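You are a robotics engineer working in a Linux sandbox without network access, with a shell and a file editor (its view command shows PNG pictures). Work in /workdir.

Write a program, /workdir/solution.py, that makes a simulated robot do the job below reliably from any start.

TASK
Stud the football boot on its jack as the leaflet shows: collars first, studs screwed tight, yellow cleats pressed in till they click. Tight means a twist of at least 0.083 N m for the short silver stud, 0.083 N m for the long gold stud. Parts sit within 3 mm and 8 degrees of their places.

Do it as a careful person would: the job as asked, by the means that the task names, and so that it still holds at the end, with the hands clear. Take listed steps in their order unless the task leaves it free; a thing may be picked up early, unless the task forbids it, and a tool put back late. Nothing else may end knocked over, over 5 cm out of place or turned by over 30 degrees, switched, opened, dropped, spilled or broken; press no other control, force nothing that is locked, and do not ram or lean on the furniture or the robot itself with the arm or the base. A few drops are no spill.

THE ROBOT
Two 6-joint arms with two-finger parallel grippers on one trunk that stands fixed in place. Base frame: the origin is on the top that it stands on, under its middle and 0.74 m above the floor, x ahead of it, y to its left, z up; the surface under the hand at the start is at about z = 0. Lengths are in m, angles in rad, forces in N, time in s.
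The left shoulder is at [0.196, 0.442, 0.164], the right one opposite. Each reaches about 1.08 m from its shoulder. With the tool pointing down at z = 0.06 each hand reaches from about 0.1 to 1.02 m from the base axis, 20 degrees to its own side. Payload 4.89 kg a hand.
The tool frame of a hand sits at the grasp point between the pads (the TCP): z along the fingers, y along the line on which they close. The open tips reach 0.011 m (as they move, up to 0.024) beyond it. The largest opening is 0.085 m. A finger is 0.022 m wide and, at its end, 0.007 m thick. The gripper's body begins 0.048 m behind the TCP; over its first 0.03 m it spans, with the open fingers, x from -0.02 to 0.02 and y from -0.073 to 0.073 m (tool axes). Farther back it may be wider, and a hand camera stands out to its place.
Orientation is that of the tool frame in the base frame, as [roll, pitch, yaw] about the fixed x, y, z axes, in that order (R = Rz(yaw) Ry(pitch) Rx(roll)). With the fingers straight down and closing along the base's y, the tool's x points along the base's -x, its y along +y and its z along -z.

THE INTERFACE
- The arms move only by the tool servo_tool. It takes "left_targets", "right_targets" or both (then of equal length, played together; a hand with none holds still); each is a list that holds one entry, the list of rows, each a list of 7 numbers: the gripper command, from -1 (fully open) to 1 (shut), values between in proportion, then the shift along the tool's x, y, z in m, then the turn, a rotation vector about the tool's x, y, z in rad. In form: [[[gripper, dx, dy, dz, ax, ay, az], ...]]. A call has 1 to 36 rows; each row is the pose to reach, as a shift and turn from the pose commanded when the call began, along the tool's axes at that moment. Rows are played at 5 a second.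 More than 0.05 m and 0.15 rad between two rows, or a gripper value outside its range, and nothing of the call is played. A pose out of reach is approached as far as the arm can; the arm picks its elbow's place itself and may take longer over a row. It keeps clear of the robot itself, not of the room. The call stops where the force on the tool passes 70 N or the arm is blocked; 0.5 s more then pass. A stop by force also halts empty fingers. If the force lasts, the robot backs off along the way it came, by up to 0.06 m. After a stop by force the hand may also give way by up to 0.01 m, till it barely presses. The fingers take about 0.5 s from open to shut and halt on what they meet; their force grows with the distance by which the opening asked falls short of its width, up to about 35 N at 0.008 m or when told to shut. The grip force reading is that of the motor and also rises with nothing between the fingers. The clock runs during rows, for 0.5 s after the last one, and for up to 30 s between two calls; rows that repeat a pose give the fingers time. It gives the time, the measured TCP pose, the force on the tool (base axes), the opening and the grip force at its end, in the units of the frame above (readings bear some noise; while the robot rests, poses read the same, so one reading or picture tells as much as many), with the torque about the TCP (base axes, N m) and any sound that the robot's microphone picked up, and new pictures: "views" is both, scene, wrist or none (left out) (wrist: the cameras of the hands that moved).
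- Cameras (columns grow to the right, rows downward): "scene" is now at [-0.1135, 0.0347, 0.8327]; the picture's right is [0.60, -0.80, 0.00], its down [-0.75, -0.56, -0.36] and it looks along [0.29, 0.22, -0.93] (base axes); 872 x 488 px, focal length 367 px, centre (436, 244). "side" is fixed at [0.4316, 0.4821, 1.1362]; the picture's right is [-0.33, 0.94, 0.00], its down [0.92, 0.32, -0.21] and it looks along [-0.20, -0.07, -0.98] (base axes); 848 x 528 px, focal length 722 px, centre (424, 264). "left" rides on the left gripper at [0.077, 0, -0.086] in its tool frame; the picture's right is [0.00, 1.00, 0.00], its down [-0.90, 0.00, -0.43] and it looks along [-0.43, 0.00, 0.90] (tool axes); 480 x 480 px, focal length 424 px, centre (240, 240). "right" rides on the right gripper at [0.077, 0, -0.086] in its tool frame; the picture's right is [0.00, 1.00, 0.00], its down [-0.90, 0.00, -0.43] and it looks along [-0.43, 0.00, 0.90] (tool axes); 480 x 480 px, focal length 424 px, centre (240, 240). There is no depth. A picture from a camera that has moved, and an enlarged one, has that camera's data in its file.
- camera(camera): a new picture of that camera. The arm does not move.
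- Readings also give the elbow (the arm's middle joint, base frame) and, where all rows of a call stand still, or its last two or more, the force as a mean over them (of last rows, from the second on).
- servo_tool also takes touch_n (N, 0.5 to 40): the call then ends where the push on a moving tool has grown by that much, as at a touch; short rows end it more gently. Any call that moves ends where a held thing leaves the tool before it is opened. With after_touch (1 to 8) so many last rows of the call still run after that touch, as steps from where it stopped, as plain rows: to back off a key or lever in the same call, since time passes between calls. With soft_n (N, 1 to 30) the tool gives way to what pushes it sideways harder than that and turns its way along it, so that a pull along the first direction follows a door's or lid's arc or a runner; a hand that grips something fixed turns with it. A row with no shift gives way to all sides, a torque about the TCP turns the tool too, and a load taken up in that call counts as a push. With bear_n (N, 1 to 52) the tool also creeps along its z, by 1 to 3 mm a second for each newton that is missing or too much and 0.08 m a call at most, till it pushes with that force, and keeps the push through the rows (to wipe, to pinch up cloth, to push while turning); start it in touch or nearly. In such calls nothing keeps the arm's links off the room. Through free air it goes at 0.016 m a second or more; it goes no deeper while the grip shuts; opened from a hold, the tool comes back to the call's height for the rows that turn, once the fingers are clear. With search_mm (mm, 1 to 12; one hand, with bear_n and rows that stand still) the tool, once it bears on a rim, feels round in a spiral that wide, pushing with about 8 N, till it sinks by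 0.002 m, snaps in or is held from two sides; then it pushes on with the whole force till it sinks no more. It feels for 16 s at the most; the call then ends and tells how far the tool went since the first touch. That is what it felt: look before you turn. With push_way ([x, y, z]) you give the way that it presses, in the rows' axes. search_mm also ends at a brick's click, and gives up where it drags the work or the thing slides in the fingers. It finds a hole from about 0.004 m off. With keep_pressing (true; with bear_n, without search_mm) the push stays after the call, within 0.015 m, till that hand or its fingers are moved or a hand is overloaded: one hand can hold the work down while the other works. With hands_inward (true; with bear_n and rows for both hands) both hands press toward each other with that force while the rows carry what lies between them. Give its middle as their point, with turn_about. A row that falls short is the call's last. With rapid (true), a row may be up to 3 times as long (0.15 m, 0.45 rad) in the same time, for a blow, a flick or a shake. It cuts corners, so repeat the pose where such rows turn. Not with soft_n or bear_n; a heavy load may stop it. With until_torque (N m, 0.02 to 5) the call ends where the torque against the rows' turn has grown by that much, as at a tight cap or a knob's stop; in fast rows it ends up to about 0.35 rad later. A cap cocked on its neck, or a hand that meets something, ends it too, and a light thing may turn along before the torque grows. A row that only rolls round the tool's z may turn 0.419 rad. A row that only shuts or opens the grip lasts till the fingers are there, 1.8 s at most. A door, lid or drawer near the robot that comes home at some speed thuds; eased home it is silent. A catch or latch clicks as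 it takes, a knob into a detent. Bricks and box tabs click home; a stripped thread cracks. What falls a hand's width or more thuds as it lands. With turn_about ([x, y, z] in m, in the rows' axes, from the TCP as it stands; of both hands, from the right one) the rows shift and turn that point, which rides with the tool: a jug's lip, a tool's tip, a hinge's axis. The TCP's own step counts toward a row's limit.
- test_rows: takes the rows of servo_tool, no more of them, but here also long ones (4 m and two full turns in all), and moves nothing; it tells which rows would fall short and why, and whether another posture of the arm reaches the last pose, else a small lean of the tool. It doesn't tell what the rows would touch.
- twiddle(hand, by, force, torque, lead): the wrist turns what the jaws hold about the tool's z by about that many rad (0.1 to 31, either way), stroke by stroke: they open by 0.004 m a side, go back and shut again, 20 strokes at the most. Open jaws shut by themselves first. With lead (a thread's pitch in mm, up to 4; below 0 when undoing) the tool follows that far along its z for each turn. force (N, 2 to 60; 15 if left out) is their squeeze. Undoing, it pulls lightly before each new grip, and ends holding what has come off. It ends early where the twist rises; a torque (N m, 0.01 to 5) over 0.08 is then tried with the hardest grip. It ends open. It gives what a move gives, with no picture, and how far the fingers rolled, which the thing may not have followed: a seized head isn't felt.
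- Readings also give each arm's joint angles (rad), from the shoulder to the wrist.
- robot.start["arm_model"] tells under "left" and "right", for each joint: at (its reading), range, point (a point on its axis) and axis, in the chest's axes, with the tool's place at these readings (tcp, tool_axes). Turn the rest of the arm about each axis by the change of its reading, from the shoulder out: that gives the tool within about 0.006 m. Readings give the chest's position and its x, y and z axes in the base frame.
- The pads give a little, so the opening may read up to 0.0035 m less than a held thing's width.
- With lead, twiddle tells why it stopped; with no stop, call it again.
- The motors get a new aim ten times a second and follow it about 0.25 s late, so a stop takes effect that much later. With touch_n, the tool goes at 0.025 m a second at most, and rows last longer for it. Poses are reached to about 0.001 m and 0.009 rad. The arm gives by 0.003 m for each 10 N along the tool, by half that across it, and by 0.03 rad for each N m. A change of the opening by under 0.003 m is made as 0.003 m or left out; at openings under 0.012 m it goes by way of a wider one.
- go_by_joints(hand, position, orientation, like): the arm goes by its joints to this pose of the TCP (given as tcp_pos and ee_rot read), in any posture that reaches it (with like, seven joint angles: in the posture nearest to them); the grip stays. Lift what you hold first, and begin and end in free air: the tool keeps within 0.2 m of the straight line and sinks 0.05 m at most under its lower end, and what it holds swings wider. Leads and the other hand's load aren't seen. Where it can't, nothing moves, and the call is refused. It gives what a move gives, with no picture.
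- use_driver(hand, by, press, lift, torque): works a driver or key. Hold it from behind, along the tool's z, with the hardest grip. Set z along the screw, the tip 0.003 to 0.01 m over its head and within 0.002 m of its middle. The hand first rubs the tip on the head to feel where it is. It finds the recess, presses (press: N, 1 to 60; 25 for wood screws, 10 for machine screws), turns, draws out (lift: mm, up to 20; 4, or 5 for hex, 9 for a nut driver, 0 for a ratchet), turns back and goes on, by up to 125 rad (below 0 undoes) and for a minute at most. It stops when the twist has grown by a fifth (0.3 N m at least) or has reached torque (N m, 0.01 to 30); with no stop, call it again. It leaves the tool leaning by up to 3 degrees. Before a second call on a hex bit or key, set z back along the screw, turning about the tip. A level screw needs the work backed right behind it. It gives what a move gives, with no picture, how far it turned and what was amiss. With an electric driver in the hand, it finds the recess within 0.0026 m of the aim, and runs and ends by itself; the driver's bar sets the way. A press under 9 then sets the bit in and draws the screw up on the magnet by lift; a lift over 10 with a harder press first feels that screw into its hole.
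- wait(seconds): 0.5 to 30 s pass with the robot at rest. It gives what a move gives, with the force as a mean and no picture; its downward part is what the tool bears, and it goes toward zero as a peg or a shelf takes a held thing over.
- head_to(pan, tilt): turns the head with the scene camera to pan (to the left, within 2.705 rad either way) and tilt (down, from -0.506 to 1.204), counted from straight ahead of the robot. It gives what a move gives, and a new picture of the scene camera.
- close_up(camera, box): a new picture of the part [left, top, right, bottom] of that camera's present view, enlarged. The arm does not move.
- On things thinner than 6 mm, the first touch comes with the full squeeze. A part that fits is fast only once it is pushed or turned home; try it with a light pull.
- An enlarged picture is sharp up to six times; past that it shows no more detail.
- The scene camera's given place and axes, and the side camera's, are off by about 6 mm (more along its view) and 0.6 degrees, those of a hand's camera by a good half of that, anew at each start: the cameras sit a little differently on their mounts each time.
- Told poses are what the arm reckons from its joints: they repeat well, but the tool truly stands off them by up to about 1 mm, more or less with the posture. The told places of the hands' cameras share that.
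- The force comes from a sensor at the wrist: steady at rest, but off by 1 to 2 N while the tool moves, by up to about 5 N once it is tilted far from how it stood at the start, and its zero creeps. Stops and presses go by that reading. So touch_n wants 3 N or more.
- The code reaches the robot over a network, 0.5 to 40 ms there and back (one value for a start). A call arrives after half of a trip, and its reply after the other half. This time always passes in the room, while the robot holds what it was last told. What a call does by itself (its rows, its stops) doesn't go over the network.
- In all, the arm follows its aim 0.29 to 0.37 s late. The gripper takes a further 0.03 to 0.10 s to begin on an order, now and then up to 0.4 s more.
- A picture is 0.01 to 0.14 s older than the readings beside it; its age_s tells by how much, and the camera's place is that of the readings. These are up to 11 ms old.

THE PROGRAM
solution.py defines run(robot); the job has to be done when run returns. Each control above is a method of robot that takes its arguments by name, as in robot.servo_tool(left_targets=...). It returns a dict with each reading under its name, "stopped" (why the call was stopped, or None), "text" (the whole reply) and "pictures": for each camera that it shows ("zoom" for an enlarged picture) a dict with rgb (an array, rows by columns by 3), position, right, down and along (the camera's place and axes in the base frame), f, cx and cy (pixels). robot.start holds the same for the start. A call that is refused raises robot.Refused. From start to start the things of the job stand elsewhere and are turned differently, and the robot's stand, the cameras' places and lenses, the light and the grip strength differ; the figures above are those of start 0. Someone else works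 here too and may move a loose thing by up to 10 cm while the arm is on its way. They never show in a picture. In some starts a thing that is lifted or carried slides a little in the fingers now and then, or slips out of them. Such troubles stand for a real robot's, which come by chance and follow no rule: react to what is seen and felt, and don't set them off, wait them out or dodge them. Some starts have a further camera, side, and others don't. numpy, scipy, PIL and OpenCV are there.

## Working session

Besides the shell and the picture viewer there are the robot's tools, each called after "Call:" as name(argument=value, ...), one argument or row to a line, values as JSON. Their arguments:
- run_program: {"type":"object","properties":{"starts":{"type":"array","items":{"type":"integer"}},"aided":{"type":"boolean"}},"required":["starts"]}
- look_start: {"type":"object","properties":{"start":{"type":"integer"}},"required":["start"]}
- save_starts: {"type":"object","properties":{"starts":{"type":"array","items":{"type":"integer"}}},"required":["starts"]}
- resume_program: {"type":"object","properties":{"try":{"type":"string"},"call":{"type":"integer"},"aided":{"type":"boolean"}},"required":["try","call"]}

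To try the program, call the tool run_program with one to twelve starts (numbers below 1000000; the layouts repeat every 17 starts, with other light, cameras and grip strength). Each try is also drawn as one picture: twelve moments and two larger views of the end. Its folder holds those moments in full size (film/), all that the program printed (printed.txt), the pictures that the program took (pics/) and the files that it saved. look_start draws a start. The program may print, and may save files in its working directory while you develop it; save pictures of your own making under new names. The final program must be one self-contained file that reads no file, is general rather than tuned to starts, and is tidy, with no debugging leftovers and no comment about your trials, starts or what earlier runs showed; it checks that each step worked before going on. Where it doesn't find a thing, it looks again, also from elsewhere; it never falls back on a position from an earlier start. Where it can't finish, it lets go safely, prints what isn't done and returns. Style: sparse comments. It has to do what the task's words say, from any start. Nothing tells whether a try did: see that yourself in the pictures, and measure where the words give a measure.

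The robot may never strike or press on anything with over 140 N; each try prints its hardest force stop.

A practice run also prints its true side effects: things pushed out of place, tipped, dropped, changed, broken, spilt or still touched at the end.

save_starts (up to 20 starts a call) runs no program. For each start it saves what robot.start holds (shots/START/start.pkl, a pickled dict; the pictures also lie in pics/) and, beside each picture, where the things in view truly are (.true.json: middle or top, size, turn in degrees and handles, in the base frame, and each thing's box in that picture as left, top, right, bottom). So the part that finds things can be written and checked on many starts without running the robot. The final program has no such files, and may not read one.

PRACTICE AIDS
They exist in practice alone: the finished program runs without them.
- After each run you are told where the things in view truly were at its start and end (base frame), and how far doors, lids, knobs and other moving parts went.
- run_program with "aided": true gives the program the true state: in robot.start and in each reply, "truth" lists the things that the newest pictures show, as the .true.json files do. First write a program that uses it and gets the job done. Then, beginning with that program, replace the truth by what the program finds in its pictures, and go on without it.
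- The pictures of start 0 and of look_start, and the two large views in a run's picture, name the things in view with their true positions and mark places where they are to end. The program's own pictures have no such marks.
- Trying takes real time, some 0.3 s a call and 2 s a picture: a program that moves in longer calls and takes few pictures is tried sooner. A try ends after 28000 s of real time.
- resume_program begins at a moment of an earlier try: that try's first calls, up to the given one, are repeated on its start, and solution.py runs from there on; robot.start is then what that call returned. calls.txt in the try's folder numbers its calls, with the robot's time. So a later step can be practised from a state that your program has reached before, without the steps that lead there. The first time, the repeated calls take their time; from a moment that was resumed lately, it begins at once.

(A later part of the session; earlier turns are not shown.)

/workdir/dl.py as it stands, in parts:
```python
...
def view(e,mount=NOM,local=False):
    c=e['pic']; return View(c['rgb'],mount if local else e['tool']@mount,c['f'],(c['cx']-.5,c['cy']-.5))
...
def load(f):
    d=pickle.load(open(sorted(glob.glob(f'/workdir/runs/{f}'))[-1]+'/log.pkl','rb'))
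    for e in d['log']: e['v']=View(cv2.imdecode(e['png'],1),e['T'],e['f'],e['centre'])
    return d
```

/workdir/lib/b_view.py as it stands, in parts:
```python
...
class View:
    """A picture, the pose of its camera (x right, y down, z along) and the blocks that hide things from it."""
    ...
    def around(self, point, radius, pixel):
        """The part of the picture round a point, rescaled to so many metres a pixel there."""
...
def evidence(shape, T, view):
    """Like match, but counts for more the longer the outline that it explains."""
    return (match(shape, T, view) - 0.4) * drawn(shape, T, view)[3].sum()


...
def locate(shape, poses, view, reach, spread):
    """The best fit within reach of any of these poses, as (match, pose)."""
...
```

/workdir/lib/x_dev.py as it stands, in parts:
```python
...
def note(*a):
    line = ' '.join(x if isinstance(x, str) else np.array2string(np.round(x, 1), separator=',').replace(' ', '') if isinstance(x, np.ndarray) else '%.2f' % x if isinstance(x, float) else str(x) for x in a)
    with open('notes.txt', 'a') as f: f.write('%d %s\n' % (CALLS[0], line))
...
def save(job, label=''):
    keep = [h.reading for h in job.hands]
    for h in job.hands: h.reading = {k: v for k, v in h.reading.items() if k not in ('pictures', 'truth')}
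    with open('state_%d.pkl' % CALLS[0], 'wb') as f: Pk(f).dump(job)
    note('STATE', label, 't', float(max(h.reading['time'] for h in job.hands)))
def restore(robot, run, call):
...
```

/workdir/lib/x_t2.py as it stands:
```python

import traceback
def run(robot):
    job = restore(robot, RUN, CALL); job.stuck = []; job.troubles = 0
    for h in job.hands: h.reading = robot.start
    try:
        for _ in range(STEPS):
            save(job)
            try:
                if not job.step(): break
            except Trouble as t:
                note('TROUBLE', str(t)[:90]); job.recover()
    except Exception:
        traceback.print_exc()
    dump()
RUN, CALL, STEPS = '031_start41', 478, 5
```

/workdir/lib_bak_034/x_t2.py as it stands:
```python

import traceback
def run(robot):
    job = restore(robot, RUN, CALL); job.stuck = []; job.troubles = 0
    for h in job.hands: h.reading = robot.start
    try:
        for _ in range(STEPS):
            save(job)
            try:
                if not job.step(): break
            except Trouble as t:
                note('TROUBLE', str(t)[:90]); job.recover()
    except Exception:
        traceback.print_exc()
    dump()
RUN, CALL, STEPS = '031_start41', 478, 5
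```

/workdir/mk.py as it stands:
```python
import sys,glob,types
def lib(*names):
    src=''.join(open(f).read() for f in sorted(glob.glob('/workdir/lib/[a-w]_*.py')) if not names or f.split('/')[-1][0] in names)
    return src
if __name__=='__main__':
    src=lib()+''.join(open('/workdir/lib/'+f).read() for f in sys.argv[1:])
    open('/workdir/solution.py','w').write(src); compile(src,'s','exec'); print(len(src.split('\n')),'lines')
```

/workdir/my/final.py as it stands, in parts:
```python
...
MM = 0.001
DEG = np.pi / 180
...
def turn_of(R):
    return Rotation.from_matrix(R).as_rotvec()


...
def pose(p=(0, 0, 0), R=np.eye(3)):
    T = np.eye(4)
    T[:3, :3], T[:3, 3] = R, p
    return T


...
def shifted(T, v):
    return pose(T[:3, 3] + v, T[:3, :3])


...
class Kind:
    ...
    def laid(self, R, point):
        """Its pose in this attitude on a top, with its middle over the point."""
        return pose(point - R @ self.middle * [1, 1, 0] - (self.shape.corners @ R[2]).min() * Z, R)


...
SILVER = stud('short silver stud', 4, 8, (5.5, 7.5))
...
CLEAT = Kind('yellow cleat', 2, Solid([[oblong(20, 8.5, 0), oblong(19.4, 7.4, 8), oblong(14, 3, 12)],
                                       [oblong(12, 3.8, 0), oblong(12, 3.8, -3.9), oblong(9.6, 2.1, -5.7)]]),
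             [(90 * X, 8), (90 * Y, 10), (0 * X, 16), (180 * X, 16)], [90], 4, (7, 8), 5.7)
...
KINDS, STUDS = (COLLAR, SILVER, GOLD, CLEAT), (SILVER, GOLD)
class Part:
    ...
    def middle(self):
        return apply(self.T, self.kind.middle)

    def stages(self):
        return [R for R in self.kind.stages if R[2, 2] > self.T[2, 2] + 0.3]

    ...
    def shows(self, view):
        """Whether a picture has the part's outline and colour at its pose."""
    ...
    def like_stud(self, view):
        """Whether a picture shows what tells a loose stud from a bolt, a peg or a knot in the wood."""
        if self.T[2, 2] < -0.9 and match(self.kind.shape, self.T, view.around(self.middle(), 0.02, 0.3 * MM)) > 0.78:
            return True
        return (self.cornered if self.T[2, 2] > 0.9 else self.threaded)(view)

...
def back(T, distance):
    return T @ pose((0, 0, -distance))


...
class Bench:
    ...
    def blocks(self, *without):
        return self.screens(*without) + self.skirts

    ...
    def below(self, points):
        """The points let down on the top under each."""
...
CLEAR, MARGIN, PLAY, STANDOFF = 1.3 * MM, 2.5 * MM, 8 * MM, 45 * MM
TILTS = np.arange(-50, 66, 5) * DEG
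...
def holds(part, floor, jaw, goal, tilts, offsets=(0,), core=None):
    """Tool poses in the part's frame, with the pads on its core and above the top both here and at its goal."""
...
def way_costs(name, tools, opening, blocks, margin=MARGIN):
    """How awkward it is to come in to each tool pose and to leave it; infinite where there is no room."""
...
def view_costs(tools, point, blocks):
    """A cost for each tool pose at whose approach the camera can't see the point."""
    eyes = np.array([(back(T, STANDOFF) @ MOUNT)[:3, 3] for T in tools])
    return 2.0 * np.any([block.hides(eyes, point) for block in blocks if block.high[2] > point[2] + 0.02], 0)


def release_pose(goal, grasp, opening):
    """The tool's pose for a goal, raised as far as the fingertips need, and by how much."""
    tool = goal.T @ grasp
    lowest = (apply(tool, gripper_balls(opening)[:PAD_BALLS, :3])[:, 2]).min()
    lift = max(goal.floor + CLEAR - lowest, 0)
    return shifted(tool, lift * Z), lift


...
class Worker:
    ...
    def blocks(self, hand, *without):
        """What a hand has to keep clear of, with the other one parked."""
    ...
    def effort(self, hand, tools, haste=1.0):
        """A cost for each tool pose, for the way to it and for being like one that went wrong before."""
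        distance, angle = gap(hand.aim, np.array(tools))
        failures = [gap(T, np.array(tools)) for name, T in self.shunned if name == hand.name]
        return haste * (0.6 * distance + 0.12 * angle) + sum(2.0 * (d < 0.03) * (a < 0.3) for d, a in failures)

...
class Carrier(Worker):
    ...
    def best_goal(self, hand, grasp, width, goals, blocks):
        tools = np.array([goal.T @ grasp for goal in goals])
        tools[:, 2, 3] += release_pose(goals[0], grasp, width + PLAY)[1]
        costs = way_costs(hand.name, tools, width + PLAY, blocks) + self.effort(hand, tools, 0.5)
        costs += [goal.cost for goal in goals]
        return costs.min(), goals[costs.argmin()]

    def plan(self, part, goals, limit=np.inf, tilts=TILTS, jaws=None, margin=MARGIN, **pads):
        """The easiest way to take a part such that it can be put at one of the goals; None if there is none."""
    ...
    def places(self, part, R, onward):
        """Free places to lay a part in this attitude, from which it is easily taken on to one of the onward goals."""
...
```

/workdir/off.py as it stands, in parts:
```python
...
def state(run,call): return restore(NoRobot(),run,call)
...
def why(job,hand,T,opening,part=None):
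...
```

```bash
cd /workdir; grep -v -E "probe|hold |^[0-9]+ seat|STATE|recheck" runs/034_start54/notes.txt | sed -n '88,150p' | cut -c1-140; ls runs/034_start54 | grep state | sort -t_ -k2 -n | sed -n '40,70p' | tr '\n' ' '
```

```text
360 --- long gold stud [146.1,-91.4,6.5] direct 0
366 pick right cost 4.06 tilt 60.00 w 15.00 14.80 [0.8,-0.2,3.5]
373 put lift 3.57 [0.,0.5,-0.8] [-0.8,0.7,-0.7] tilt -29.57 [345.,-190.,16.1]
376 --- short silver stud [270.2,-75.,6.5] relay 0
381 pick right cost 3.83 tilt -20.00 w 15.00 14.80 [-0.3,0.,-0.1]
385 put lift 0.00 [0.4,0.2,0.1] [-0.4,-0.2,-0.4] tilt -20.00 [194.3,-41.,6.5]
389 found short s [194.9,-40.,6.5] lean 90.00 False
389 --- short silver stud [194.9,-40.,6.5] direct 0
394 pick right cost 5.62 tilt 50.00 w 15.00 14.80 [0.8,-0.5,3.6]
401 put lift 7.00 [0.3,0.2,-0.6] [1.1,-0.4,2.3] tilt -41.57 [285.9,-239.7,16.3]
404 --- yellow cleat [309.8,-234.,20.3] relay 0
410 pick right cost 3.71 tilt 0.00 w 20.00 20.00 [-0.4,-0.7,0.6]
414 put lift 0.00 [0.3,0.6,0.] [-0.1,-0.7,0.9] tilt -0.11 [547.1,-302.,4.2]
418 found yellow  [545.2,-304.2,4.3] lean 90.00 False
418 --- yellow cleat [545.2,-304.2,4.3] relay 0
423 pick right cost 3.08 tilt 0.00 w 20.00 20.00 [-0.3,-0.5,1.2]
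427 put lift 0.00 [0.5,0.4,0.2] [-0.3,-0.5,0.9] tilt 0.11 [547.2,-302.,4.2]
431 found yellow  [545.5,-304.4,4.3] lean 90.00 False
431 --- yellow cleat [545.5,-304.4,4.3] relay 0
436 pick right cost 3.08 tilt 0.00 w 20.00 20.00 [-0.4,-0.7,0.4]
440 put lift 0.00 [0.3,0.4,0.2] [-0.1,-0.1,0.8] tilt 0.11 [547.2,-302.,4.2]
444 found yellow  [545.6,-304.6,4.3] lean 90.00 False
444 --- yellow cleat [545.6,-304.6,4.3] relay 0
449 pick right cost 3.08 tilt 0.00 w 20.00 20.00 [-0.4,-0.6,0.6]
453 put lift 0.00 [-0.1,0.9,0.8] [0.,-0.7,0.9] tilt 0.00 [547.2,-302.,4.2]
457 found yellow  [545.,-304.1,4.3] lean 90.00 False
457 --- yellow cleat [545.,-304.1,4.3] relay 0
462 pick right cost 3.09 tilt 0.00 w 20.00 20.00 [0.,-0.6,0.6]
466 put lift 0.00 [0.4,0.3,0.4] [-0.5,0.,0.7] tilt 0.11 [547.1,-302.,4.2]
470 found yellow  [545.9,-304.4,4.3] lean 90.00 False
470 --- yellow cleat [545.9,-304.4,4.3] relay 0
475 pick right cost 3.08 tilt 0.00 w 20.00 20.00 [-0.1,-0.2,0.3]
479 put lift 0.00 [0.7,0.2,1.] [0.,-0.8,0.6] tilt -0.11 [547.2,-302.,4.2]
483 found yellow  [545.9,-304.6,4.3] lean 90.00 False
483 --- yellow cleat [545.9,-304.6,4.3] relay 0
488 pick right cost 3.09 tilt 0.00 w 20.00 20.00 [-0.9,-0.2,0.5]
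492 put lift 0.00 [0.4,0.5,0.5] [-0.6,-0.2,0.5] tilt 0.00 [547.1,-302.,4.2]
496 found yellow  [545.4,-304.5,4.3] lean 90.00 False
496 --- yellow cleat [545.4,-304.5,4.3] relay 0
501 pick right cost 3.09 tilt 0.00 w 20.00 20.00 [-0.4,-0.4,0.6]
505 put lift 0.00 [0.9,0.7,0.7] [-0.8,-0.5,0.1] tilt 0.23 [547.1,-302.,4.2]
509 found yellow  [546.2,-303.9,4.3] lean 90.00 False
509 --- yellow cleat [546.2,-303.9,4.3] relay 0
514 pick right cost 3.09 tilt 0.00 w 20.00 20.00 [-0.5,-0.3,0.9]
518 put lift 0.00 [0.4,0.5,0.5] [-0.9,-0.4,0.5] tilt 0.00 [547.1,-302.,4.2]
522 found yellow  [545.4,-304.4,4.3] lean 90.00 False
522 --- yellow cleat [545.4,-304.4,4.3] relay 0
527 pick right cost 3.09 tilt 0.00 w 20.00 20.00 [-0.6,-0.4,0.3]
531 put lift 0.00 [0.,0.6,1.] [-0.4,-0.4,0.5] tilt 0.11 [547.1,-302.,4.2]
535 found yellow  [545.2,-304.3,4.3] lean 90.00 False
535 --- yellow cleat [545.2,-304.3,4.3] relay 0
540 pick right cost 3.08 tilt 0.00 w 20.00 20.00 [-0.7,-0.5,1.1]
544 put lift 0.00 [0.2,0.4,0.9] [-0.9,-0.2,0.8] tilt 0.11 [547.2,-302.,4.2]
548 found yellow  [545.6,-304.6,4.3] lean 90.00 False
548 --- yellow cleat [545.6,-304.6,4.3] relay 0
553 pick right cost 3.08 tilt 0.00 w 20.00 20.00 [-0.1,-0.2,1.1]
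557 put lift 0.00 [0.5,0.6,0.9] [-0.4,0.1,0.7] tilt 0.00 [547.2,-302.,4.2]
561 found yellow  [545.2,-304.5,4.3] lean 90.00 False
561 --- yellow cleat [545.2,-304.5,4.3] relay 0
566 pick right cost 3.08 tilt 0.00 w 20.00 20.00 [-0.6,-0.2,0.]
570 put lift 0.00 [0.4,0.3,0.6] [-0.5,0.,0.9] tilt 0.29 [547.2,-302.,4.2]
574 found yellow  [545.7,-305.,4.3] lean 90.00 False
574 --- yellow cleat [545.7,-305.,4.3] relay 0
state_429.pkl state_431.pkl state_442.pkl state_444.pkl state_455.pkl state_457.pkl state_468.pkl state_470.pkl state_481.pkl state_483.pkl state_494.pkl state_496.pkl state_507.pkl state_509.pkl state_520.pkl state_522.pkl state_533.pkl state_535.pkl state_546.pkl state_548.pkl state_559.pkl state_561.pkl state_572.pkl state_574.pkl state_585.pkl state_587.pkl state_598.pkl state_600.pkl state_611.pkl state_613.pkl state_624.pkl 
```

```bash
cd /workdir; cat > dg.py <<'E'
from off import *
job=state('034_start54',431)
b=job.bench
for p in b.parts: print(p.kind.name,(p.middle()/MM).round(0),bool(p.seat))
print('holder',b.holder[:3,3], turn_of(b.holder[:3,:3])/DEG, 'boot',b.boot[:3,3],turn_of(b.boot[:3,:3])/DEG)
for o in b.others: print('other',(o.low/MM).round(0),(o.high/MM).round(0))
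for o in b.skirts: print('skirt',(o.low/MM).round(0),(o.high/MM).round(0))
part=[p for p in b.parts if p.kind is CLEAT and not p.seat][0]
goals=job.goals(b.stands,part)
print([ (g.T[:3,3]/MM).round(0) for g in goals])
floor=b.floor(part)
for jaw in part.kind.jaws:
    w=np.ptp(part.kind.shape.corners@jaw)
    for c,g in holds(part,floor,jaw,goals[0],TILTS):
        for goal in goals:
            tool,lift=release_pose(goal,g,w+PLAY)
            for hand in job.hands:
                print(jaw.round(0),round(c,1),hand.name,'tilt',round(np.arccos(-tool[2,2])/DEG),(tool[:3,2]).round(2),[why(job,hand,back(shifted(tool,up*Z),out),w+PLAY,part) for up,out in((0,0),(0,STANDOFF))])
E
python3 dg.py 2>&1 | cut -c1-200 | head -80
```

```text
red collar [285. 190.  19.] False
red collar [328. 186.  11.] False
red collar [327. 234.  11.] False
red collar [284. 241.  19.] False
red collar [341. 277.  16.] False
red collar [284. 290.  19.] False
short silver stud [ 285. -190.   16.] True
short silver stud [ 346. -240.   16.] True
yellow cleat [ 405. -214.   19.] True
long gold stud [ 346. -290.   19.] True
short silver stud [ 285. -290.   16.] True
long gold stud [ 345. -191.   19.] True
short silver stud [ 287. -239.   17.] True
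yellow cleat [ 545. -304.    4.] False
holder [ 0.345  -0.2402  0.    ] [-0.     -0.      0.1854] boot [0.3552 0.0105 0.    ] [-0.     -0.      0.2851]
other [ 487. -771.   -3.] [ 687. -512.  270.]
other [ 473. -201.   -3.] [692. 243. 269.]
other [  692. -1500.     0.] [ 992. 1500. 1500.]
other [ 316. -483.   -5.] [ 371. -427.   46.]
other [ 395. -614.   -5.] [ 450. -549.   69.]
other [  130. -1660.     0.] [1000. -660.  280.]
other [130. 661.   0.] [1000. 1661.  280.]
skirt [ 293. -510.   -2.] [ 398. -398.   43.]
skirt [ 308. -603.   -2.] [ 350. -560.   28.]
skirt [ 317. -751.   -2.] [ 342. -705.   25.]
skirt [ 398. -611.   -2.] [ 447. -552.   66.]
[array([ 405., -265.,   16.]), array([ 405., -265.,   16.])]
[1. 0. 0.] 2.8 right tilt 30 [ 0.   -0.5  -0.87] ['fix0:b4:1', 'fix14:b85:-5 fix15:b85:-3']
[1. 0. 0.] 2.8 left tilt 30 [ 0.   -0.5  -0.87] ['fix0:b4:1', 'fix14:b85:-5 fix15:b85:-3']
[1. 0. 0.] 2.8 right tilt 30 [-0.    0.5  -0.87] ['fix0:b4:1', '']
[1. 0. 0.] 2.8 left tilt 30 [-0.    0.5  -0.87] ['fix0:b4:1', 'joint [1.  nan nan nan 1.8 2.7]']
[1. 0. 0.] 2.3 right tilt 25 [ 0.   -0.42 -0.91] ['fix0:b4:1', '']
[1. 0. 0.] 2.3 left tilt 25 [ 0.   -0.42 -0.91] ['fix0:b4:1', '']
[1. 0. 0.] 2.3 right tilt 25 [-0.    0.42 -0.91] ['fix0:b4:1', '']
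[1. 0. 0.] 2.3 left tilt 25 [-0.    0.42 -0.91] ['fix0:b4:1', '']
[-1.  0.  0.] 2.3 right tilt 25 [ 0.   -0.42 -0.91] ['fix0:b0:1', '']
[-1.  0.  0.] 2.3 left tilt 25 [ 0.   -0.42 -0.91] ['fix0:b0:1', '']
[-1.  0.  0.] 2.3 right tilt 25 [-0.    0.42 -0.91] ['fix0:b0:1', '']
[-1.  0.  0.] 2.3 left tilt 25 [-0.    0.42 -0.91] ['fix0:b0:1', '']
[-1.  0.  0.] 2.8 right tilt 30 [ 0.   -0.5  -0.87] ['fix0:b0:1', '']
[-1.  0.  0.] 2.8 left tilt 30 [ 0.   -0.5  -0.87] ['fix0:b0:1', '']
[-1.  0.  0.] 2.8 right tilt 30 [-0.    0.5  -0.87] ['fix0:b0:1', '']
[-1.  0.  0.] 2.8 left tilt 30 [-0.    0.5  -0.87] ['fix0:b0:1', 'joint [ 1.   nan  nan  nan  1.8 -0.5]']
```

```bash
cd /workdir; cat > dg.py <<'E'
from off import *
job=state('034_start54',431)
b=job.bench
part=[p for p in b.parts if p.kind is CLEAT and not p.seat][0]
goals=job.goals(b.stands,part)
p=job.plan(part,goals)
print(p and (p.cost,p.hand.name)); print(part.T.round(3))
print([(n,(T[:3,3]/MM).round(0),T[:3,2].round(2)) for n,T in job.shunned])
floor=b.floor(part)
for jaw in part.kind.jaws:
    w=np.ptp(part.kind.shape.corners@jaw)
    for c,g in holds(part,floor,jaw,goals[0],TILTS):
        for hand in job.hands[:1]:
            bl=job.blocks(hand,part)
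            tools=np.array([part.T@g])
            print(jaw.round(0),round(c,1),tools[0,:3,2].round(2),way_costs(hand.name,tools,w+PLAY,bl),view_costs(tools,part.middle(),bl),job.effort(hand,tools),job.best_goal(hand,g,w,goals,bl)[0])
pl=job.places(part,part.T[:3,:3],goals)
for g in pl[:10]: print((g.T[:3,3]/MM).round(0),g.T[:3,2].round(2),g.cost)
E
python3 dg.py 2>&1 | cut -c1-300 | head -80
```

```text
(np.float64(9.302254627349841), 'right')
[[ 0.795  0.    -0.607  0.547]
 [-0.607  0.    -0.795 -0.302]
 [ 0.     1.     0.     0.004]
 [ 0.     0.     0.     1.   ]]
[('right', array([ 516., -271.,   25.]), array([ 0.72, -0.26, -0.64])), ('right', array([ 405., -282.,   44.]), array([-0.  ,  0.42, -0.91])), ('right', array([ 405., -232.,   44.]), array([-0.  ,  0.42, -0.91])), ('right', array([144., -91.,  27.]), array([-0.31,  0.15, -0.94])), ('right', array([ 
[1. 0. 0.] 2.8 [ 0.53  0.69 -0.5 ] [1.083] [0.] [0.1548] 5.273123129959312
[1. 0. 0.] 2.3 [ 0.55  0.72 -0.42] [1.8237] [0.] [0.1658] 5.265313538504821
[-1.  0.  0.] 2.3 [ 0.55  0.72 -0.42] [inf] [0.] [0.4463] 1.1673650833109568
[-1.  0.  0.] 2.8 [ 0.53  0.69 -0.5 ] [inf] [0.] [0.4451] 1.1788148426907754
[ 144. -180.    4.] [0.13 0.99 0.  ] 0.0
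[ 145. -223.    4.] [0.13 0.99 0.  ] 0.0002504713221558319
[ 145. -266.    4.] [0.13 0.99 0.  ] 0.00400793826213075
[ 145. -309.    4.] [0.13 0.99 0.  ] 0.010162033292507644
[ 194. -180.    4.] [0.13 0.99 0.  ] 0.01330035850748068
[ 195. -223.    4.] [0.13 0.99 0.  ] 0.09853038667209013
[ 195. -266.    4.] [0.13 0.99 0.  ] 0.13318480691479984
[ 547. -302.    4.] [-0.61 -0.79  0.  ] 0.14036305435622687
[ 547. -259.    4.] [-0.61 -0.79  0.  ] 0.15631581196421607
[ 195. -309.    4.] [0.13 0.99 0.  ] 0.1828996122953228
```

```bash
cd /workdir; sed -n '676,745p' runs/034_start53/calls.txt | awk '{printf "%s:%s:%s  ", $1,$2,$4}'; echo; ls runs/034_start53/pics | tail -12; grep -n -B2 -A12 "fingers missed" runs/034_start53/notes.txt | cut -c1-150 | head -60; grep -c . runs/034_start53/notes.txt; grep -l "lean 180" runs/03*/notes.txt
```

```text
676:1456.5:servo_tool  677:1458.0:servo_tool  678:1459.5:servo_tool  679:1461.7:servo_tool  680:1461.7:close_up  681:1463.7:camera  682:1466.5:servo_tool  683:1466.6:close_up  684:1468.5:close_up  685:1474.4:servo_tool  686:1474.4:close_up  687:1478.2:servo_tool  688:1478.2:close_up  689:1481.8:servo_tool  690:1482.8:servo_tool  691:1482.8:close_up  692:1490.7:servo_tool  693:1492.6:servo_tool  694:1492.6:camera  695:1494.6:servo_tool  696:1494.6:camera  697:1496.8:servo_tool  698:1496.8:camera  699:1498.8:servo_tool  700:1498.8:camera  701:1501.0:servo_tool  702:1501.0:camera  703:1503.0:servo_tool  704:1503.0:camera  705:1507.1:servo_tool  706:1508.8:servo_tool  707:1513.5:servo_tool  708:1513.6:camera  709:1515.5:servo_tool  710:1515.5:camera  711:1521.8:servo_tool  712:1521.8:close_up  713:1525.2:servo_tool  714:1525.2:close_up  715:1529.4:servo_tool  716:1529.4:close_up  717:1533.0:servo_tool  718:1533.0:close_up  719:1534.7:close_up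  720:1538.4:servo_tool  721:1538.4:close_up  722:1542.0:servo_tool  723:1542.0:close_up  724:1549.8:servo_tool  725:1550.9:servo_tool  726:1554.9:servo_tool  727:1554.9:close_up  728:1558.5:servo_tool  729:1558.5:close_up  730:1563.0:servo_tool  731:1563.0:close_up  732:1566.2:servo_tool  733:1566.3:close_up  734:1569.8:servo_tool  735:1569.9:close_up  736:1600.9:servo_tool  737:1601.0:close_up  738:1602.6:close_up  739:1606.6:servo_tool  740:1606.6:close_up  741:1608.3:close_up  742:1612.8:servo_tool  743:1612.8:camera  
796_zoom.json
796_zoom.png
798_zoom.json
798_zoom.png
799_zoom.json
799_zoom.png
802_zoom.json
802_zoom.png
803_zoom.json
803_zoom.png
805_left.json
805_left.png
102-239 recheck short s [68.,21.,0.,4.] [-1.4,-0.2,-0.] 0.32
103-242 pick left cost 2.49 tilt 10.00 w 15.00 4.60 [0.2,0.,1.]
104:242 TROUBLE the fingers missed a short silver stud
105-244 STATE  t 486.60
106-246 found short s [244.3,-43.,11.] lean 180.00 False
107-246 STATE  t 489.10
108-246 --- short silver stud [88.,7.,6.5] relay 0
109-249 recheck short s [72.,28.,1.,7.] [0.2,-0.2,0.] 0.16
110-252 pick left cost 3.65 tilt 30.00 w 22.00 21.70 [-0.5,0.3,1.1]
111-256 put lift 0.00 [0.4,0.,0.8] [-0.2,0.3,1.8] tilt 29.79 [145.2,74.2,6.5]
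112-258 STATE  t 516.70
113-260 found short s [146.,73.7,6.5] lean 90.00 False
114-260 STATE  t 519.20
115-260 --- short silver stud [146.,73.7,6.5] direct 0
116-263 recheck short s [76.,33.,2.,7.] [-0.3,0.3,0.] 0.29
256
runs/034_start53/notes.txt
runs/034_start61/notes.txt
runs/034_start62/notes.txt
runs/034_start65/notes.txt
```

```bash
cd /workdir; cat > dg.py <<'E'
from off import *
job=state('034_start53',637)
b=job.bench
for p in b.parts: print(p.kind.name,(p.middle()/MM).round(0),bool(p.seat))
part=[p for p in b.parts if p.kind is SILVER and not p.seat][0]
goals=job.goals(b.stands,part)
print(len(goals), part.T.round(3))
R=part.stages()[0]
g2=job.places(part,R,goals)
print(len(g2),[( (g.T[:3,3]/MM).round(0),round(g.cost,1)) for g in g2[:5]])
p=job.plan(part,g2); print(p and p.cost)
floor=b.floor(part); print(floor)
for jaw in part.kind.jaws:
    w=np.ptp(part.kind.shape.corners@jaw)
    print(jaw.round(2),[(round(c,1),round(np.arccos(-(part.T@g)[2,2])/DEG)) for c,g in holds(part,floor,jaw,g2[0],TILTS)])
E
python3 dg.py 2>&1 | cut -c1-300 | head -80
```

```text
long gold stud [346. -40.  19.] True
short silver stud [285.  10.  16.] True
red collar [382. 224. 122.] True
red collar [372. 334. 122.] True
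red collar [338. 334. 122.] True
red collar [379. 174. 122.] True
red collar [330. 223. 122.] True
red collar [336. 174. 122.] True
yellow cleat [406.  35.  19.] True
short silver stud [286. -41.  17.] True
short silver stud [346.  60.  16.] True
long gold stud [285.  60.  19.] True
yellow cleat [405. -15.  20.] True
short silver stud [196. -56.  11.] False
24 [[ 0.992  0.125  0.     0.196]
 [ 0.125 -0.992 -0.    -0.056]
 [ 0.     0.    -1.     0.011]
 [ 0.     0.     0.     1.   ]]
40 [(array([ 145., -190.,    6.]), np.float64(0.0)), (array([ 145., -140.,    6.]), np.float64(0.0)), (array([ 145., -141.,    6.]), np.float64(0.0)), (array([ 145., -191.,    6.]), np.float64(0.0)), (array([ 195., -141.,    6.]), np.float64(0.0))]
None
1.4085954624931674e-15
[1. 0. 0.] [(np.float64(1.8), 40), (np.float64(1.8), 45), (np.float64(1.7), 50), (np.float64(1.6), 55), (np.float64(1.4), 60), (np.float64(1.2), 65)]
[0.87 0.5  0.  ] []
[0.5  0.87 0.  ] []
[0. 1. 0.] []
[-0.5   0.87  0.  ] []
[-0.87  0.5   0.  ] []
[-1.  0.  0.] [(np.float64(1.2), 65), (np.float64(1.4), 60), (np.float64(1.6), 55), (np.float64(1.7), 50), (np.float64(1.8), 45), (np.float64(1.8), 40), (np.float64(1.7), 35), (np.float64(1.6), 30), (np.float64(1.4), 25)]
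[-0.87 -0.5   0.  ] []
[-0.5  -0.87  0.  ] []
[-0. -1.  0.] []
[ 0.5  -0.87  0.  ] []
[ 0.87 -0.5   0.  ] []
```

```bash
cd /workdir; ls runs/034_start53/pics/*.png | tail -42 | xargs -n1 basename | tr '\n' ' '; cat runs/034_start53/pics/803_zoom.json | head -c 700; echo; grep -E "lean 180" runs/034_start6[125]/notes.txt; free -m
```

```text
687_zoom.png 691_zoom.png 693_zoom.png 695_zoom.png 699_zoom.png 710_zoom.png 712_zoom.png 714_zoom.png 725_zoom.png 728_zoom.png 740_zoom.png 741_right.png 743_zoom.png 744_zoom.png 746_zoom.png 748_zoom.png 751_zoom.png 754_left.png 756_left.png 758_left.png 760_left.png 762_left.png 764_left.png 768_right.png 770_right.png 773_zoom.png 775_zoom.png 777_zoom.png 779_zoom.png 780_zoom.png 782_zoom.png 784_zoom.png 788_zoom.png 790_zoom.png 792_zoom.png 794_zoom.png 796_zoom.png 798_zoom.png 799_zoom.png 802_zoom.png 803_zoom.png 805_left.png {"position": [0.4241, 0.0211, 0.2551], "right": [-0.0018, 1.0, 0.0002], "down": [0.953, 0.0016, 0.3028], "along": [0.3028, 0.0007, -0.953], "f": 1816.5, "cx": 171.4, "cy": 250.7, "age_s": 0.034}
runs/034_start61/notes.txt:704 found short s [438.8,111.5,27.] lean 180.00 False
runs/034_start61/notes.txt:815 found short s [440.8,104.8,27.] lean 180.00 False
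runs/034_start62/notes.txt:165 found short s [252.8,98.7,11.] lean 180.00 False
runs/034_start65/notes.txt:645 found short s [290.7,89.9,129.] lean 180.00 False
runs/034_start65/notes.txt:673 found short s [193.1,-121.6,11.] lean 180.00 False
runs/034_start65/notes.txt:689 found short s [145.5,-156.5,11.] lean 180.00 False
runs/034_start65/notes.txt:705 found short s [145.5,-154.5,11.] lean 180.00 False
runs/034_start65/notes.txt:722 found short s [207.9,-90.3,27.] lean 180.00 False
               total        used        free      shared  buff/cache   available
Mem:            3984         371        3310          13         550        3612
Swap:              0           0           0
```

```bash
cd /workdir; python3 -c "
from PIL import Image
ims=[Image.open(f'runs/034_start53/pics/{n}.png').resize((400,400)) for n in ('740_zoom','741_right','743_zoom','695_zoom','714_zoom','805_left')]
W=Image.new('RGB',(1200,800))
for i,m in enumerate(ims): W.paste(m,(i%3*400,i//3*400))
W.save('my/a.png')"; ls -la runs/034_start53/state_691.pkl runs/034_start54/log.pkl runs/034_start61/log.pkl; for s in 53 54 55 56 57 58 59 60 61 62 63 65; do echo $s $(wc -l < runs/034_start$s/calls.txt) $(tail -1 runs/034_start$s/calls.txt) $(ls runs/034_start$s/pics/*.png | wc -l); done
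```

```text
-rw-r--r-- 1 agent agent    255715 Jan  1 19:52 runs/034_start53/state_691.pkl
-rw-r--r-- 1 agent agent  78521896 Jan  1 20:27 runs/034_start54/log.pkl
-rw-r--r-- 1 agent agent 131920860 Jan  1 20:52 runs/034_start61/log.pkl
53 743 743 1612.8 s camera 241
54 1495 1495 3242.6 s servo_tool 281
55 1683 1683 3216.7 s servo_tool 210
56 1658 1658 2817.5 s servo_tool 189
57 1822 1822 3154.6 s servo_tool 187
58 1605 1605 2881.5 s servo_tool 182
59 1603 1603 2938.2 s servo_tool 213
60 1393 1393 2628.1 s servo_tool 163
61 2118 2118 4454.4 s servo_tool 411
62 1886 1886 3515.6 s servo_tool 229
63 1508 1508 2918.8 s servo_tool 181
65 1991 1991 4006.7 s servo_tool 282
```

View /workdir/my/a.png

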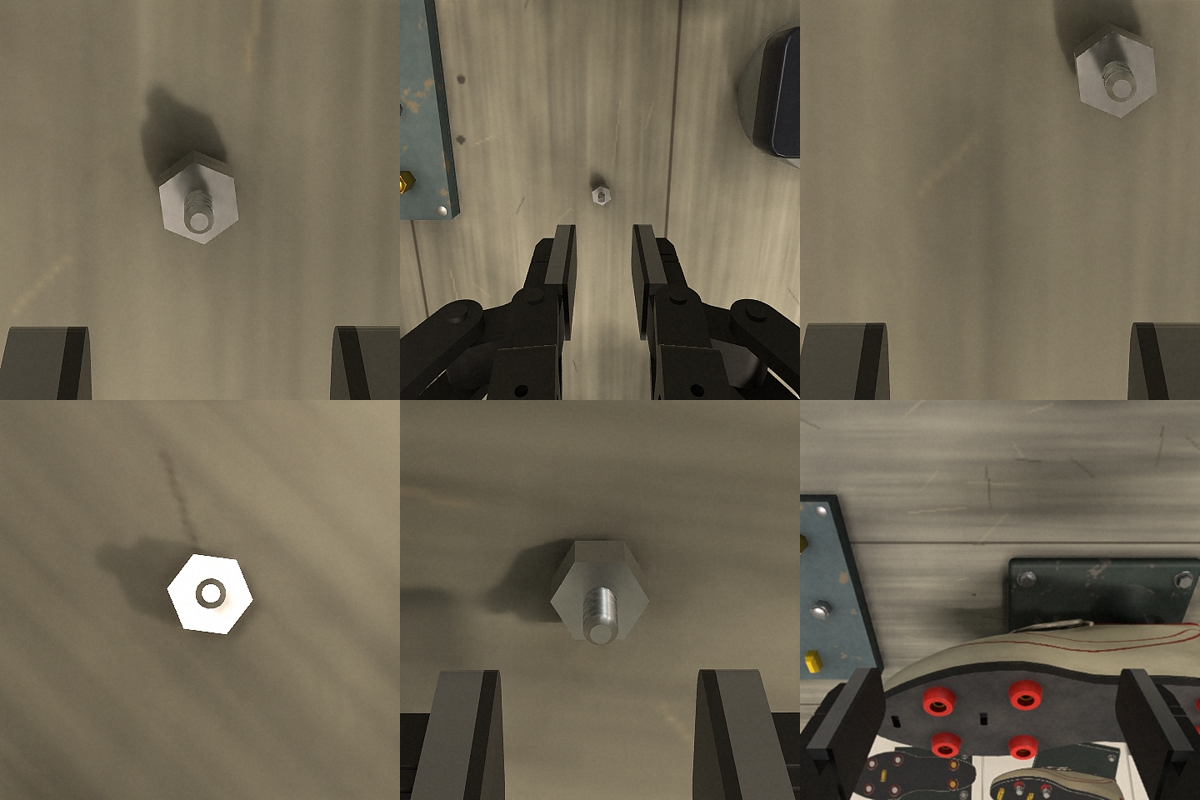

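```bash
cd /workdir; cat >> lib/x_dev.py <<'E'
import resource
def rss(): return resource.getrusage(resource.RUSAGE_SELF).ru_maxrss // 1024
E
sed -i "s/note('STATE', label, 't', float(max(h.reading\['time'\] for h in job.hands)))/note('STATE', label, 't', float(max(h.reading['time'] for h in job.hands)), 'MB', rss())/" lib/x_dev.py
sed -i "s/^RUN, CALL, STEPS.*/RUN, CALL, STEPS = '034_start53', 691, 2/" lib/x_t2.py
cat > lib/x_time.py <<'E'
def timed(f, name):
    def g(*a, **k):
        t = time.process_time()
        try: return f(*a, **k)
        finally:
            if time.process_time() - t > 4: note('SLOW', name, time.process_time() - t, 'MB', rss())
    return g
for _n in ('route', 'locate', 'mosaic'): globals()[_n] = timed(globals()[_n], _n)
for _c, _n in ((Bench, 'spots'), (Bench, 'identify'), (Worker, 'overlook'), (Worker, 'reach'), (Carrier, 'plan'), (Carrier, 'places')): setattr(_c, _n, timed(getattr(_c, _n), _n))
E
python3 mk.py x_dev.py x_time.py x_t2.py
```

```text
2024 lines
```

Call:
resume_program(
  try="034_start53",
  call=691,
  aided=true,
)

```text
start 53: the program ran to its end; ended at 1628 s after 66 calls; force stops 0; side effects: none; picture: runs/035_start53/film.png
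truly, at the start (base frame, m): red stud collar middle [0.285, 0.44, 0.02], turned -90.0 degrees; red stud collar middle [0.298, 0.496, 0.016], turned -93.0 degrees; red stud collar middle [0.304, 0.542, 0.012], turned -92.0 degrees; red stud collar middle [0.345, 0.44, 0.02], turned -90.0 degrees; red stud collar middle [0.345, 0.489, 0.02], turned -83.0 degrees; red stud collar middle [0.342, 0.525, 0.016], turned -95.0 degrees; short silver stud middle [0.2, 0.079, 0.006], turned 95.0 degrees; short silver stud middle [0.206, 0.228, 0.006], turned -37.0 degrees; short silver stud middle [0.088, 0.008, 0.006], turned 117.0 degrees; short silver stud middle [0.22, 0.015, 0.006], turned 134.0 degrees; long gold stud middle [0.326, 0.132, 0.006], turned 68.0 degrees; long gold stud middle [0.399, -0.112, 0.006], turned -61.0 degrees; yellow cleat middle [0.464, -0.086, 0.004], turned -174.0 degrees; yellow cleat middle [0.415, 0.178, 0.004], turned 32.0 degrees; leaflet middle [0.591, 0.242, 0.133], turned -89.0 degrees
truly, at the end (base frame, m): red stud collar middle [0.382, 0.224, 0.122], turned 1.0 degrees; red stud collar middle [0.329, 0.224, 0.122], turned -43.0 degrees; red stud collar middle [0.335, 0.174, 0.122], turned 179.0 degrees; red stud collar middle [0.372, 0.334, 0.122], turned -135.0 degrees; red stud collar middle [0.338, 0.334, 0.122], turned -26.0 degrees; red stud collar middle [0.379, 0.174, 0.122], turned -83.0 degrees; short silver stud middle [0.286, 0.01, 0.016], turned 30.0 degrees; short silver stud middle [0.285, -0.041, 0.016], turned 150.0 degrees; short silver stud middle [0.345, 0.06, 0.016], turned -136.0 degrees; short silver stud middle [0.145, 0.031, 0.006], turned -150.0 degrees; long gold stud middle [0.345, -0.04, 0.019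], turned 59.0 degrees; yellow cleat middle [0.405, 0.036, 0.019], turned -90.0 degrees; yellow cleat middle [0.405, -0.015, 0.019], turned 91.0 degrees; steel flange middle [0.225, -0.23, 0.004], turned -90.0 degrees; small brush wheel middle [0.345, -0.205, 0.017], turned -90.0 degrees; steel flange middle [0.245, -0.33, 0.004], turned -90.0 degrees
```

```bash
cd /workdir; cat runs/035_start53/notes.txt
```

```text
691 STATE  t 1482.80 MB 86
741 found short s [145.8,72.,11.] lean 180.00 False
741 searched 0
741 STATE  t 1579.80 MB 192
741 --- short silver stud [145.8,72.,11.] relay 1
746 recheck short s [67.,22.,3.,11.] [-0.5,1.2,-0.] 0.17
749 pick right cost 4.27 tilt -40.00 w 15.00 14.70 [1.,2.2,0.9]
754 put lift 5.42 [0.2,-0.7,-0.6] [2.4,2.4,0.9] tilt 50.12 [145.2,31.1,6.5]
757 resync 1.27
```

```bash
cd /workdir; cat > dg.py <<'E'
from off import *
import json
job=state('034_start53',678); b=job.bench
def jview(run,n):
    j=json.load(open(f'runs/{run}/pics/{n}.json')); rgb=cv2.imread(f'runs/{run}/pics/{n}.png')[...,::-1].copy()
    return View(rgb,pose(j['position'],np.c_[j['right'],j['down'],j['along']]),j['f'],(j['cx']-.5,j['cy']-.5),[])
for n,spot in (('740_zoom',(145.4,73.8)),('743_zoom',(145.4,73.8)),('744_zoom',(145.4,73.8)),('695_zoom',(195.7,-55.7)),('699_zoom',(195.7,-55.7)),('710_zoom',(145.4,73.8)),('712_zoom',(145.4,73.8)),('714_zoom',(145.4,73.8)),('725_zoom',(195.4,73.8)),('728_zoom',(195.4,73.8)),('308_zoom',(244,-43))):
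    try: view=jview('034_start53',n)
    except Exception as e: print(n,e); continue
    spot=np.array([*spot,6])*MM
    for kind in STUDS:
      for rests in (kind.rests,[R for R in kind.rests if R[2,2]<-.9]):
        poses=[kind.laid(R,b.below(spot)) for R in rests]
        part=Part(kind,locate(kind.shape,poses,view,.011,kind.spread)[1])
        print(n,kind.name[:5],len(rests),part.shows(view),part.like_stud(view),np.round(getattr(part,'stat',0),2),(part.T[:3,3]/MM).round(1),part.T[2,2].round(2),round(evidence(kind.shape,part.T,view.around(spot,.035,.3*MM)),1))
E
python3 dg.py 2>&1 | cut -c1-200; sed -n '/^def match/,/^def search/p;/^def locate/,$p;/^def evidence/,/^$/p' lib/b_view.py
```

```text
740_zoom short 57 True False [0.75 0.31 0.04 0.09] [145.3  69.   11.4] -1.0 54.7
740_zoom short 6 True False [0.75 0.31 0.04 0.09] [145.2  69.   11.4] -1.0 54.8
740_zoom long  57 False False [0.72 0.28 0.04 0.11] [145.3  67.6  16.4] -1.0 51.8
740_zoom long  6 False False [0.71 0.28 0.04 0.11] [145.4  67.6  16.4] -1.0 50.5
743_zoom short 57 True False [0.68 0.26 0.04 0.08] [145.5  69.3  11.4] -1.0 42.5
743_zoom short 6 True False [0.68 0.26 0.04 0.08] [145.5  69.3  11.4] -1.0 42.6
743_zoom long  57 False True [0.65 0.24 0.04 0.1 ] [146.   68.   16.4] -1.0 39.0
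743_zoom long  6 False True [0.65 0.24 0.04 0.11] [146.   68.   16.4] -1.0 39.1
744_zoom short 57 True False [0.69 0.27 0.04 0.08] [145.6  69.2  11.4] -1.0 43.6
744_zoom short 6 True False [0.69 0.27 0.04 0.08] [145.6  69.2  11.4] -1.0 43.6
744_zoom long  57 False False [0.65 0.24 0.04 0.1 ] [146.1  68.1  16.4] -1.0 38.9
744_zoom long  6 False False [0.64 0.24 0.04 0.1 ] [145.9  68.2  16.4] -1.0 38.0
695_zoom short 57 True True [ 0.78  0.23 -0.    0.  ] [192.1 -57.2  10.6] 1.0 60.2
695_zoom short 6 True True [0.94 0.38 0.   0.  ] [192.  -57.2  11.4] -1.0 56.8
695_zoom long  57 False False [0.79 0.24 0.   0.  ] [192.2 -57.2  10.6] 1.0 61.9
695_zoom long  6 False True [ 0.94  0.37 -0.    0.  ] [192.1 -57.2  16.4] -1.0 55.8
699_zoom short 57 True False [0.63 0.22 0.03 0.1 ] [191.6 -56.7  11.4] -1.0 34.6
699_zoom short 6 True False [0.63 0.22 0.03 0.1 ] [191.6 -56.7  11.4] -1.0 34.5
699_zoom long  57 False False [0.5  0.12 0.03 0.12] [186.5 -61.   10.6] 1.0 16.3
699_zoom long  6 False True [0.51 0.11 0.03 0.12] [189.7 -58.1  16.4] -1.0 16.3
710_zoom short 57 True True [0.77 0.2  0.04 0.06] [142.2  71.6  10.6] 1.0 59.7
710_zoom short 6 True True [0.93 0.37 0.04 0.06] [142.1  71.7  11.4] -1.0 54.2
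710_zoom long  57 False False [0.78 0.2  0.04 0.06] [142.2  71.6  10.6] 1.0 59.0
710_zoom long  6 False True [0.92 0.35 0.04 0.06] [142.2  71.7  16.4] -1.0 52.6
712_zoom short 57 True True [0.56 0.2  0.02 0.1 ] [141.5  74.8  11.4] -1.0 25.1
712_zoom short 6 True True [0.56 0.2  0.02 0.1 ] [141.5  74.7  11.4] -1.0 24.2
712_zoom long  57 False False [0.48 0.14 0.03 0.11] [138.7  74.2  16.4] -1.0 12.9
712_zoom long  6 False True [0.46 0.11 0.02 0.11] [139.3  74.5  16.4] -1.0 9.1
714_zoom short 57 True False [0.56 0.19 0.02 0.1 ] [140.8  74.9  11.4] -1.0 25.1
714_zoom short 6 True True [0.58 0.21 0.02 0.1 ] [140.9  74.7  11.4] -1.0 28.3
714_zoom long  57 False False [0.45 0.11 0.02 0.11] [139.1  74.4  16.4] -1.0 7.9
714_zoom long  6 False False [0.45 0.11 0.02 0.11] [139.1  74.4  16.4] -1.0 7.7
725_zoom short 57 True False [0.76 0.26 0.03 0.03] [192.4  75.5  10.6] 1.0 58.0
725_zoom short 6 True True [0.93 0.41 0.03 0.03] [192.3  75.5  11.4] -1.0 54.1
725_zoom long  57 False False [0.77 0.27 0.03 0.03] [192.4  75.5  10.6] 1.0 58.9
725_zoom long  6 False True [0.93 0.41 0.03 0.03] [192.4  75.5  16.4] -1.0 53.1
728_zoom short 57 True True [0.65 0.24 0.02 0.1 ] [192.3  77.6  11.4] -1.0 40.1
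728_zoom short 6 True True [0.66 0.26 0.02 0.1 ] [192.3  77.6  11.4] -1.0 41.8
728_zoom long  57 False False [0.53 0.14 0.03 0.11] [189.7  78.5  16.4] -1.0 18.2
728_zoom long  6 False False [0.53 0.14 0.03 0.11] [189.8  78.5  16.4] -1.0 18.5
308_zoom [Errno 2] No such file or directory: 'runs/034_start53/pics/308_zoom.json'
def match(shape, T, view):
    """0 to 1: how much of the shape's outline the picture shows at this pose."""
    _, uv, normal, weight = drawn(shape, T, view)
    if len(uv) < 8:
        return 0.0
    return np.average(profile(view, uv, normal, np.array([-0.5, 0.5]), shape.signed).max(1), weights=weight)


def evidence(shape, T, view):
def evidence(shape, T, view):
    """Like match, but counts for more the longer the outline that it explains."""
    """Like match, but counts for more the longer the outline that it explains."""
    return (match(shape, T, view) - 0.4) * drawn(shape, T, view)[3].sum()
    return (match(shape, T, view) - 0.4) * drawn(shape, T, view)[3].sum()



def refine(sights, T, spread, axes=np.eye(3), reaches=(4, 3, 2, 2)):
    """Moves a pose till the edges of each (shape, view) lie on those in the picture.

    spread: how far the pose may be off, along and about the given axes."""
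    spread, moved = np.maximum(spread, 1e-9), np.zeros(6)
    for reach in reaches:
        offsets, rows = np.arange(-reach, reach + 0.1, 0.5), []
        for shape, view in sights:
            points, uv, normal, weight = drawn(shape, T, view)
            if len(uv) < 4:
                continue
            strength = profile(view, uv, normal, offsets, shape.signed)
            k = (strength * (1 - 0.25 * (offsets / reach) ** 2))[:, 1:-1].argmax(1) + 1
            raw = strength / (1 - strength)
            low, peak, high = (raw[np.arange(len(k)), k + d] for d in (-1, 0, 1))
            found = offsets[k] + np.clip(0.25 * (high - low) / np.maximum(2 * peak - low - high, 1e-6), -0.5, 0.5)
            pull = np.c_[normal, -(normal * (uv - view.centre)).sum(1) / view.f] @ view.T[:3, :3].T @ axes
            pull *= view.f / view.depth(points)[:, None]
            rows.append(np.c_[pull, np.cross((points - T[:3, 3]) @ axes, pull), found,
                              weight * (peak / (1 + peak)) ** 2])
        if not rows:
            break
        rows = np.vstack(rows)
        J, found, step = rows[:, :6] * spread, rows[:, 6], np.zeros(6)
        for _ in range(4):
            weight = rows[:, 7] / (1 + ((found - J @ step) / (0.3 * reach)) ** 2)
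            step = np.linalg.solve(J.T * weight @ J + np.eye(6), J.T * weight @ found - moved)
        moved += step
        step = step * spread
        T = pose(T[:3, 3] + axes @ step[:3], turn(axes @ step[3:]) @ T[:3, :3])
    return T


def search(shape, poses, view, reach):
def locate(shape, poses, view, reach, spread):
    """The best fit within reach of any of these poses, as (match, pose)."""
    near = view.around(poses[0][:3, 3], 0.024 + reach, 0.3 * MM)
    starts = []
    for _, T, shift in search(shape, poses, near, int(reach / (0.3 * MM))):
        if len(starts) < 2 or len(starts) < 4 and all(gap(T, P)[1] > 0.5 for P in starts):
            starts.append(slid(T, near, shift))
    if not starts:
        return 0.0, poses[0]
    fits = [refine([(shape, near)], T, spread, reaches=(3, 2, 6, 4, 3, 2)) for T in starts]
    T = max(fits, key=lambda fit: evidence(shape, fit, near))
    T = refine([(shape, view.around(T[:3, 3], 0.024, 0.15 * MM))], T, np.multiply(spread, 0.5), reaches=(3, 2, 2))
    return match(shape, T, near), T
```

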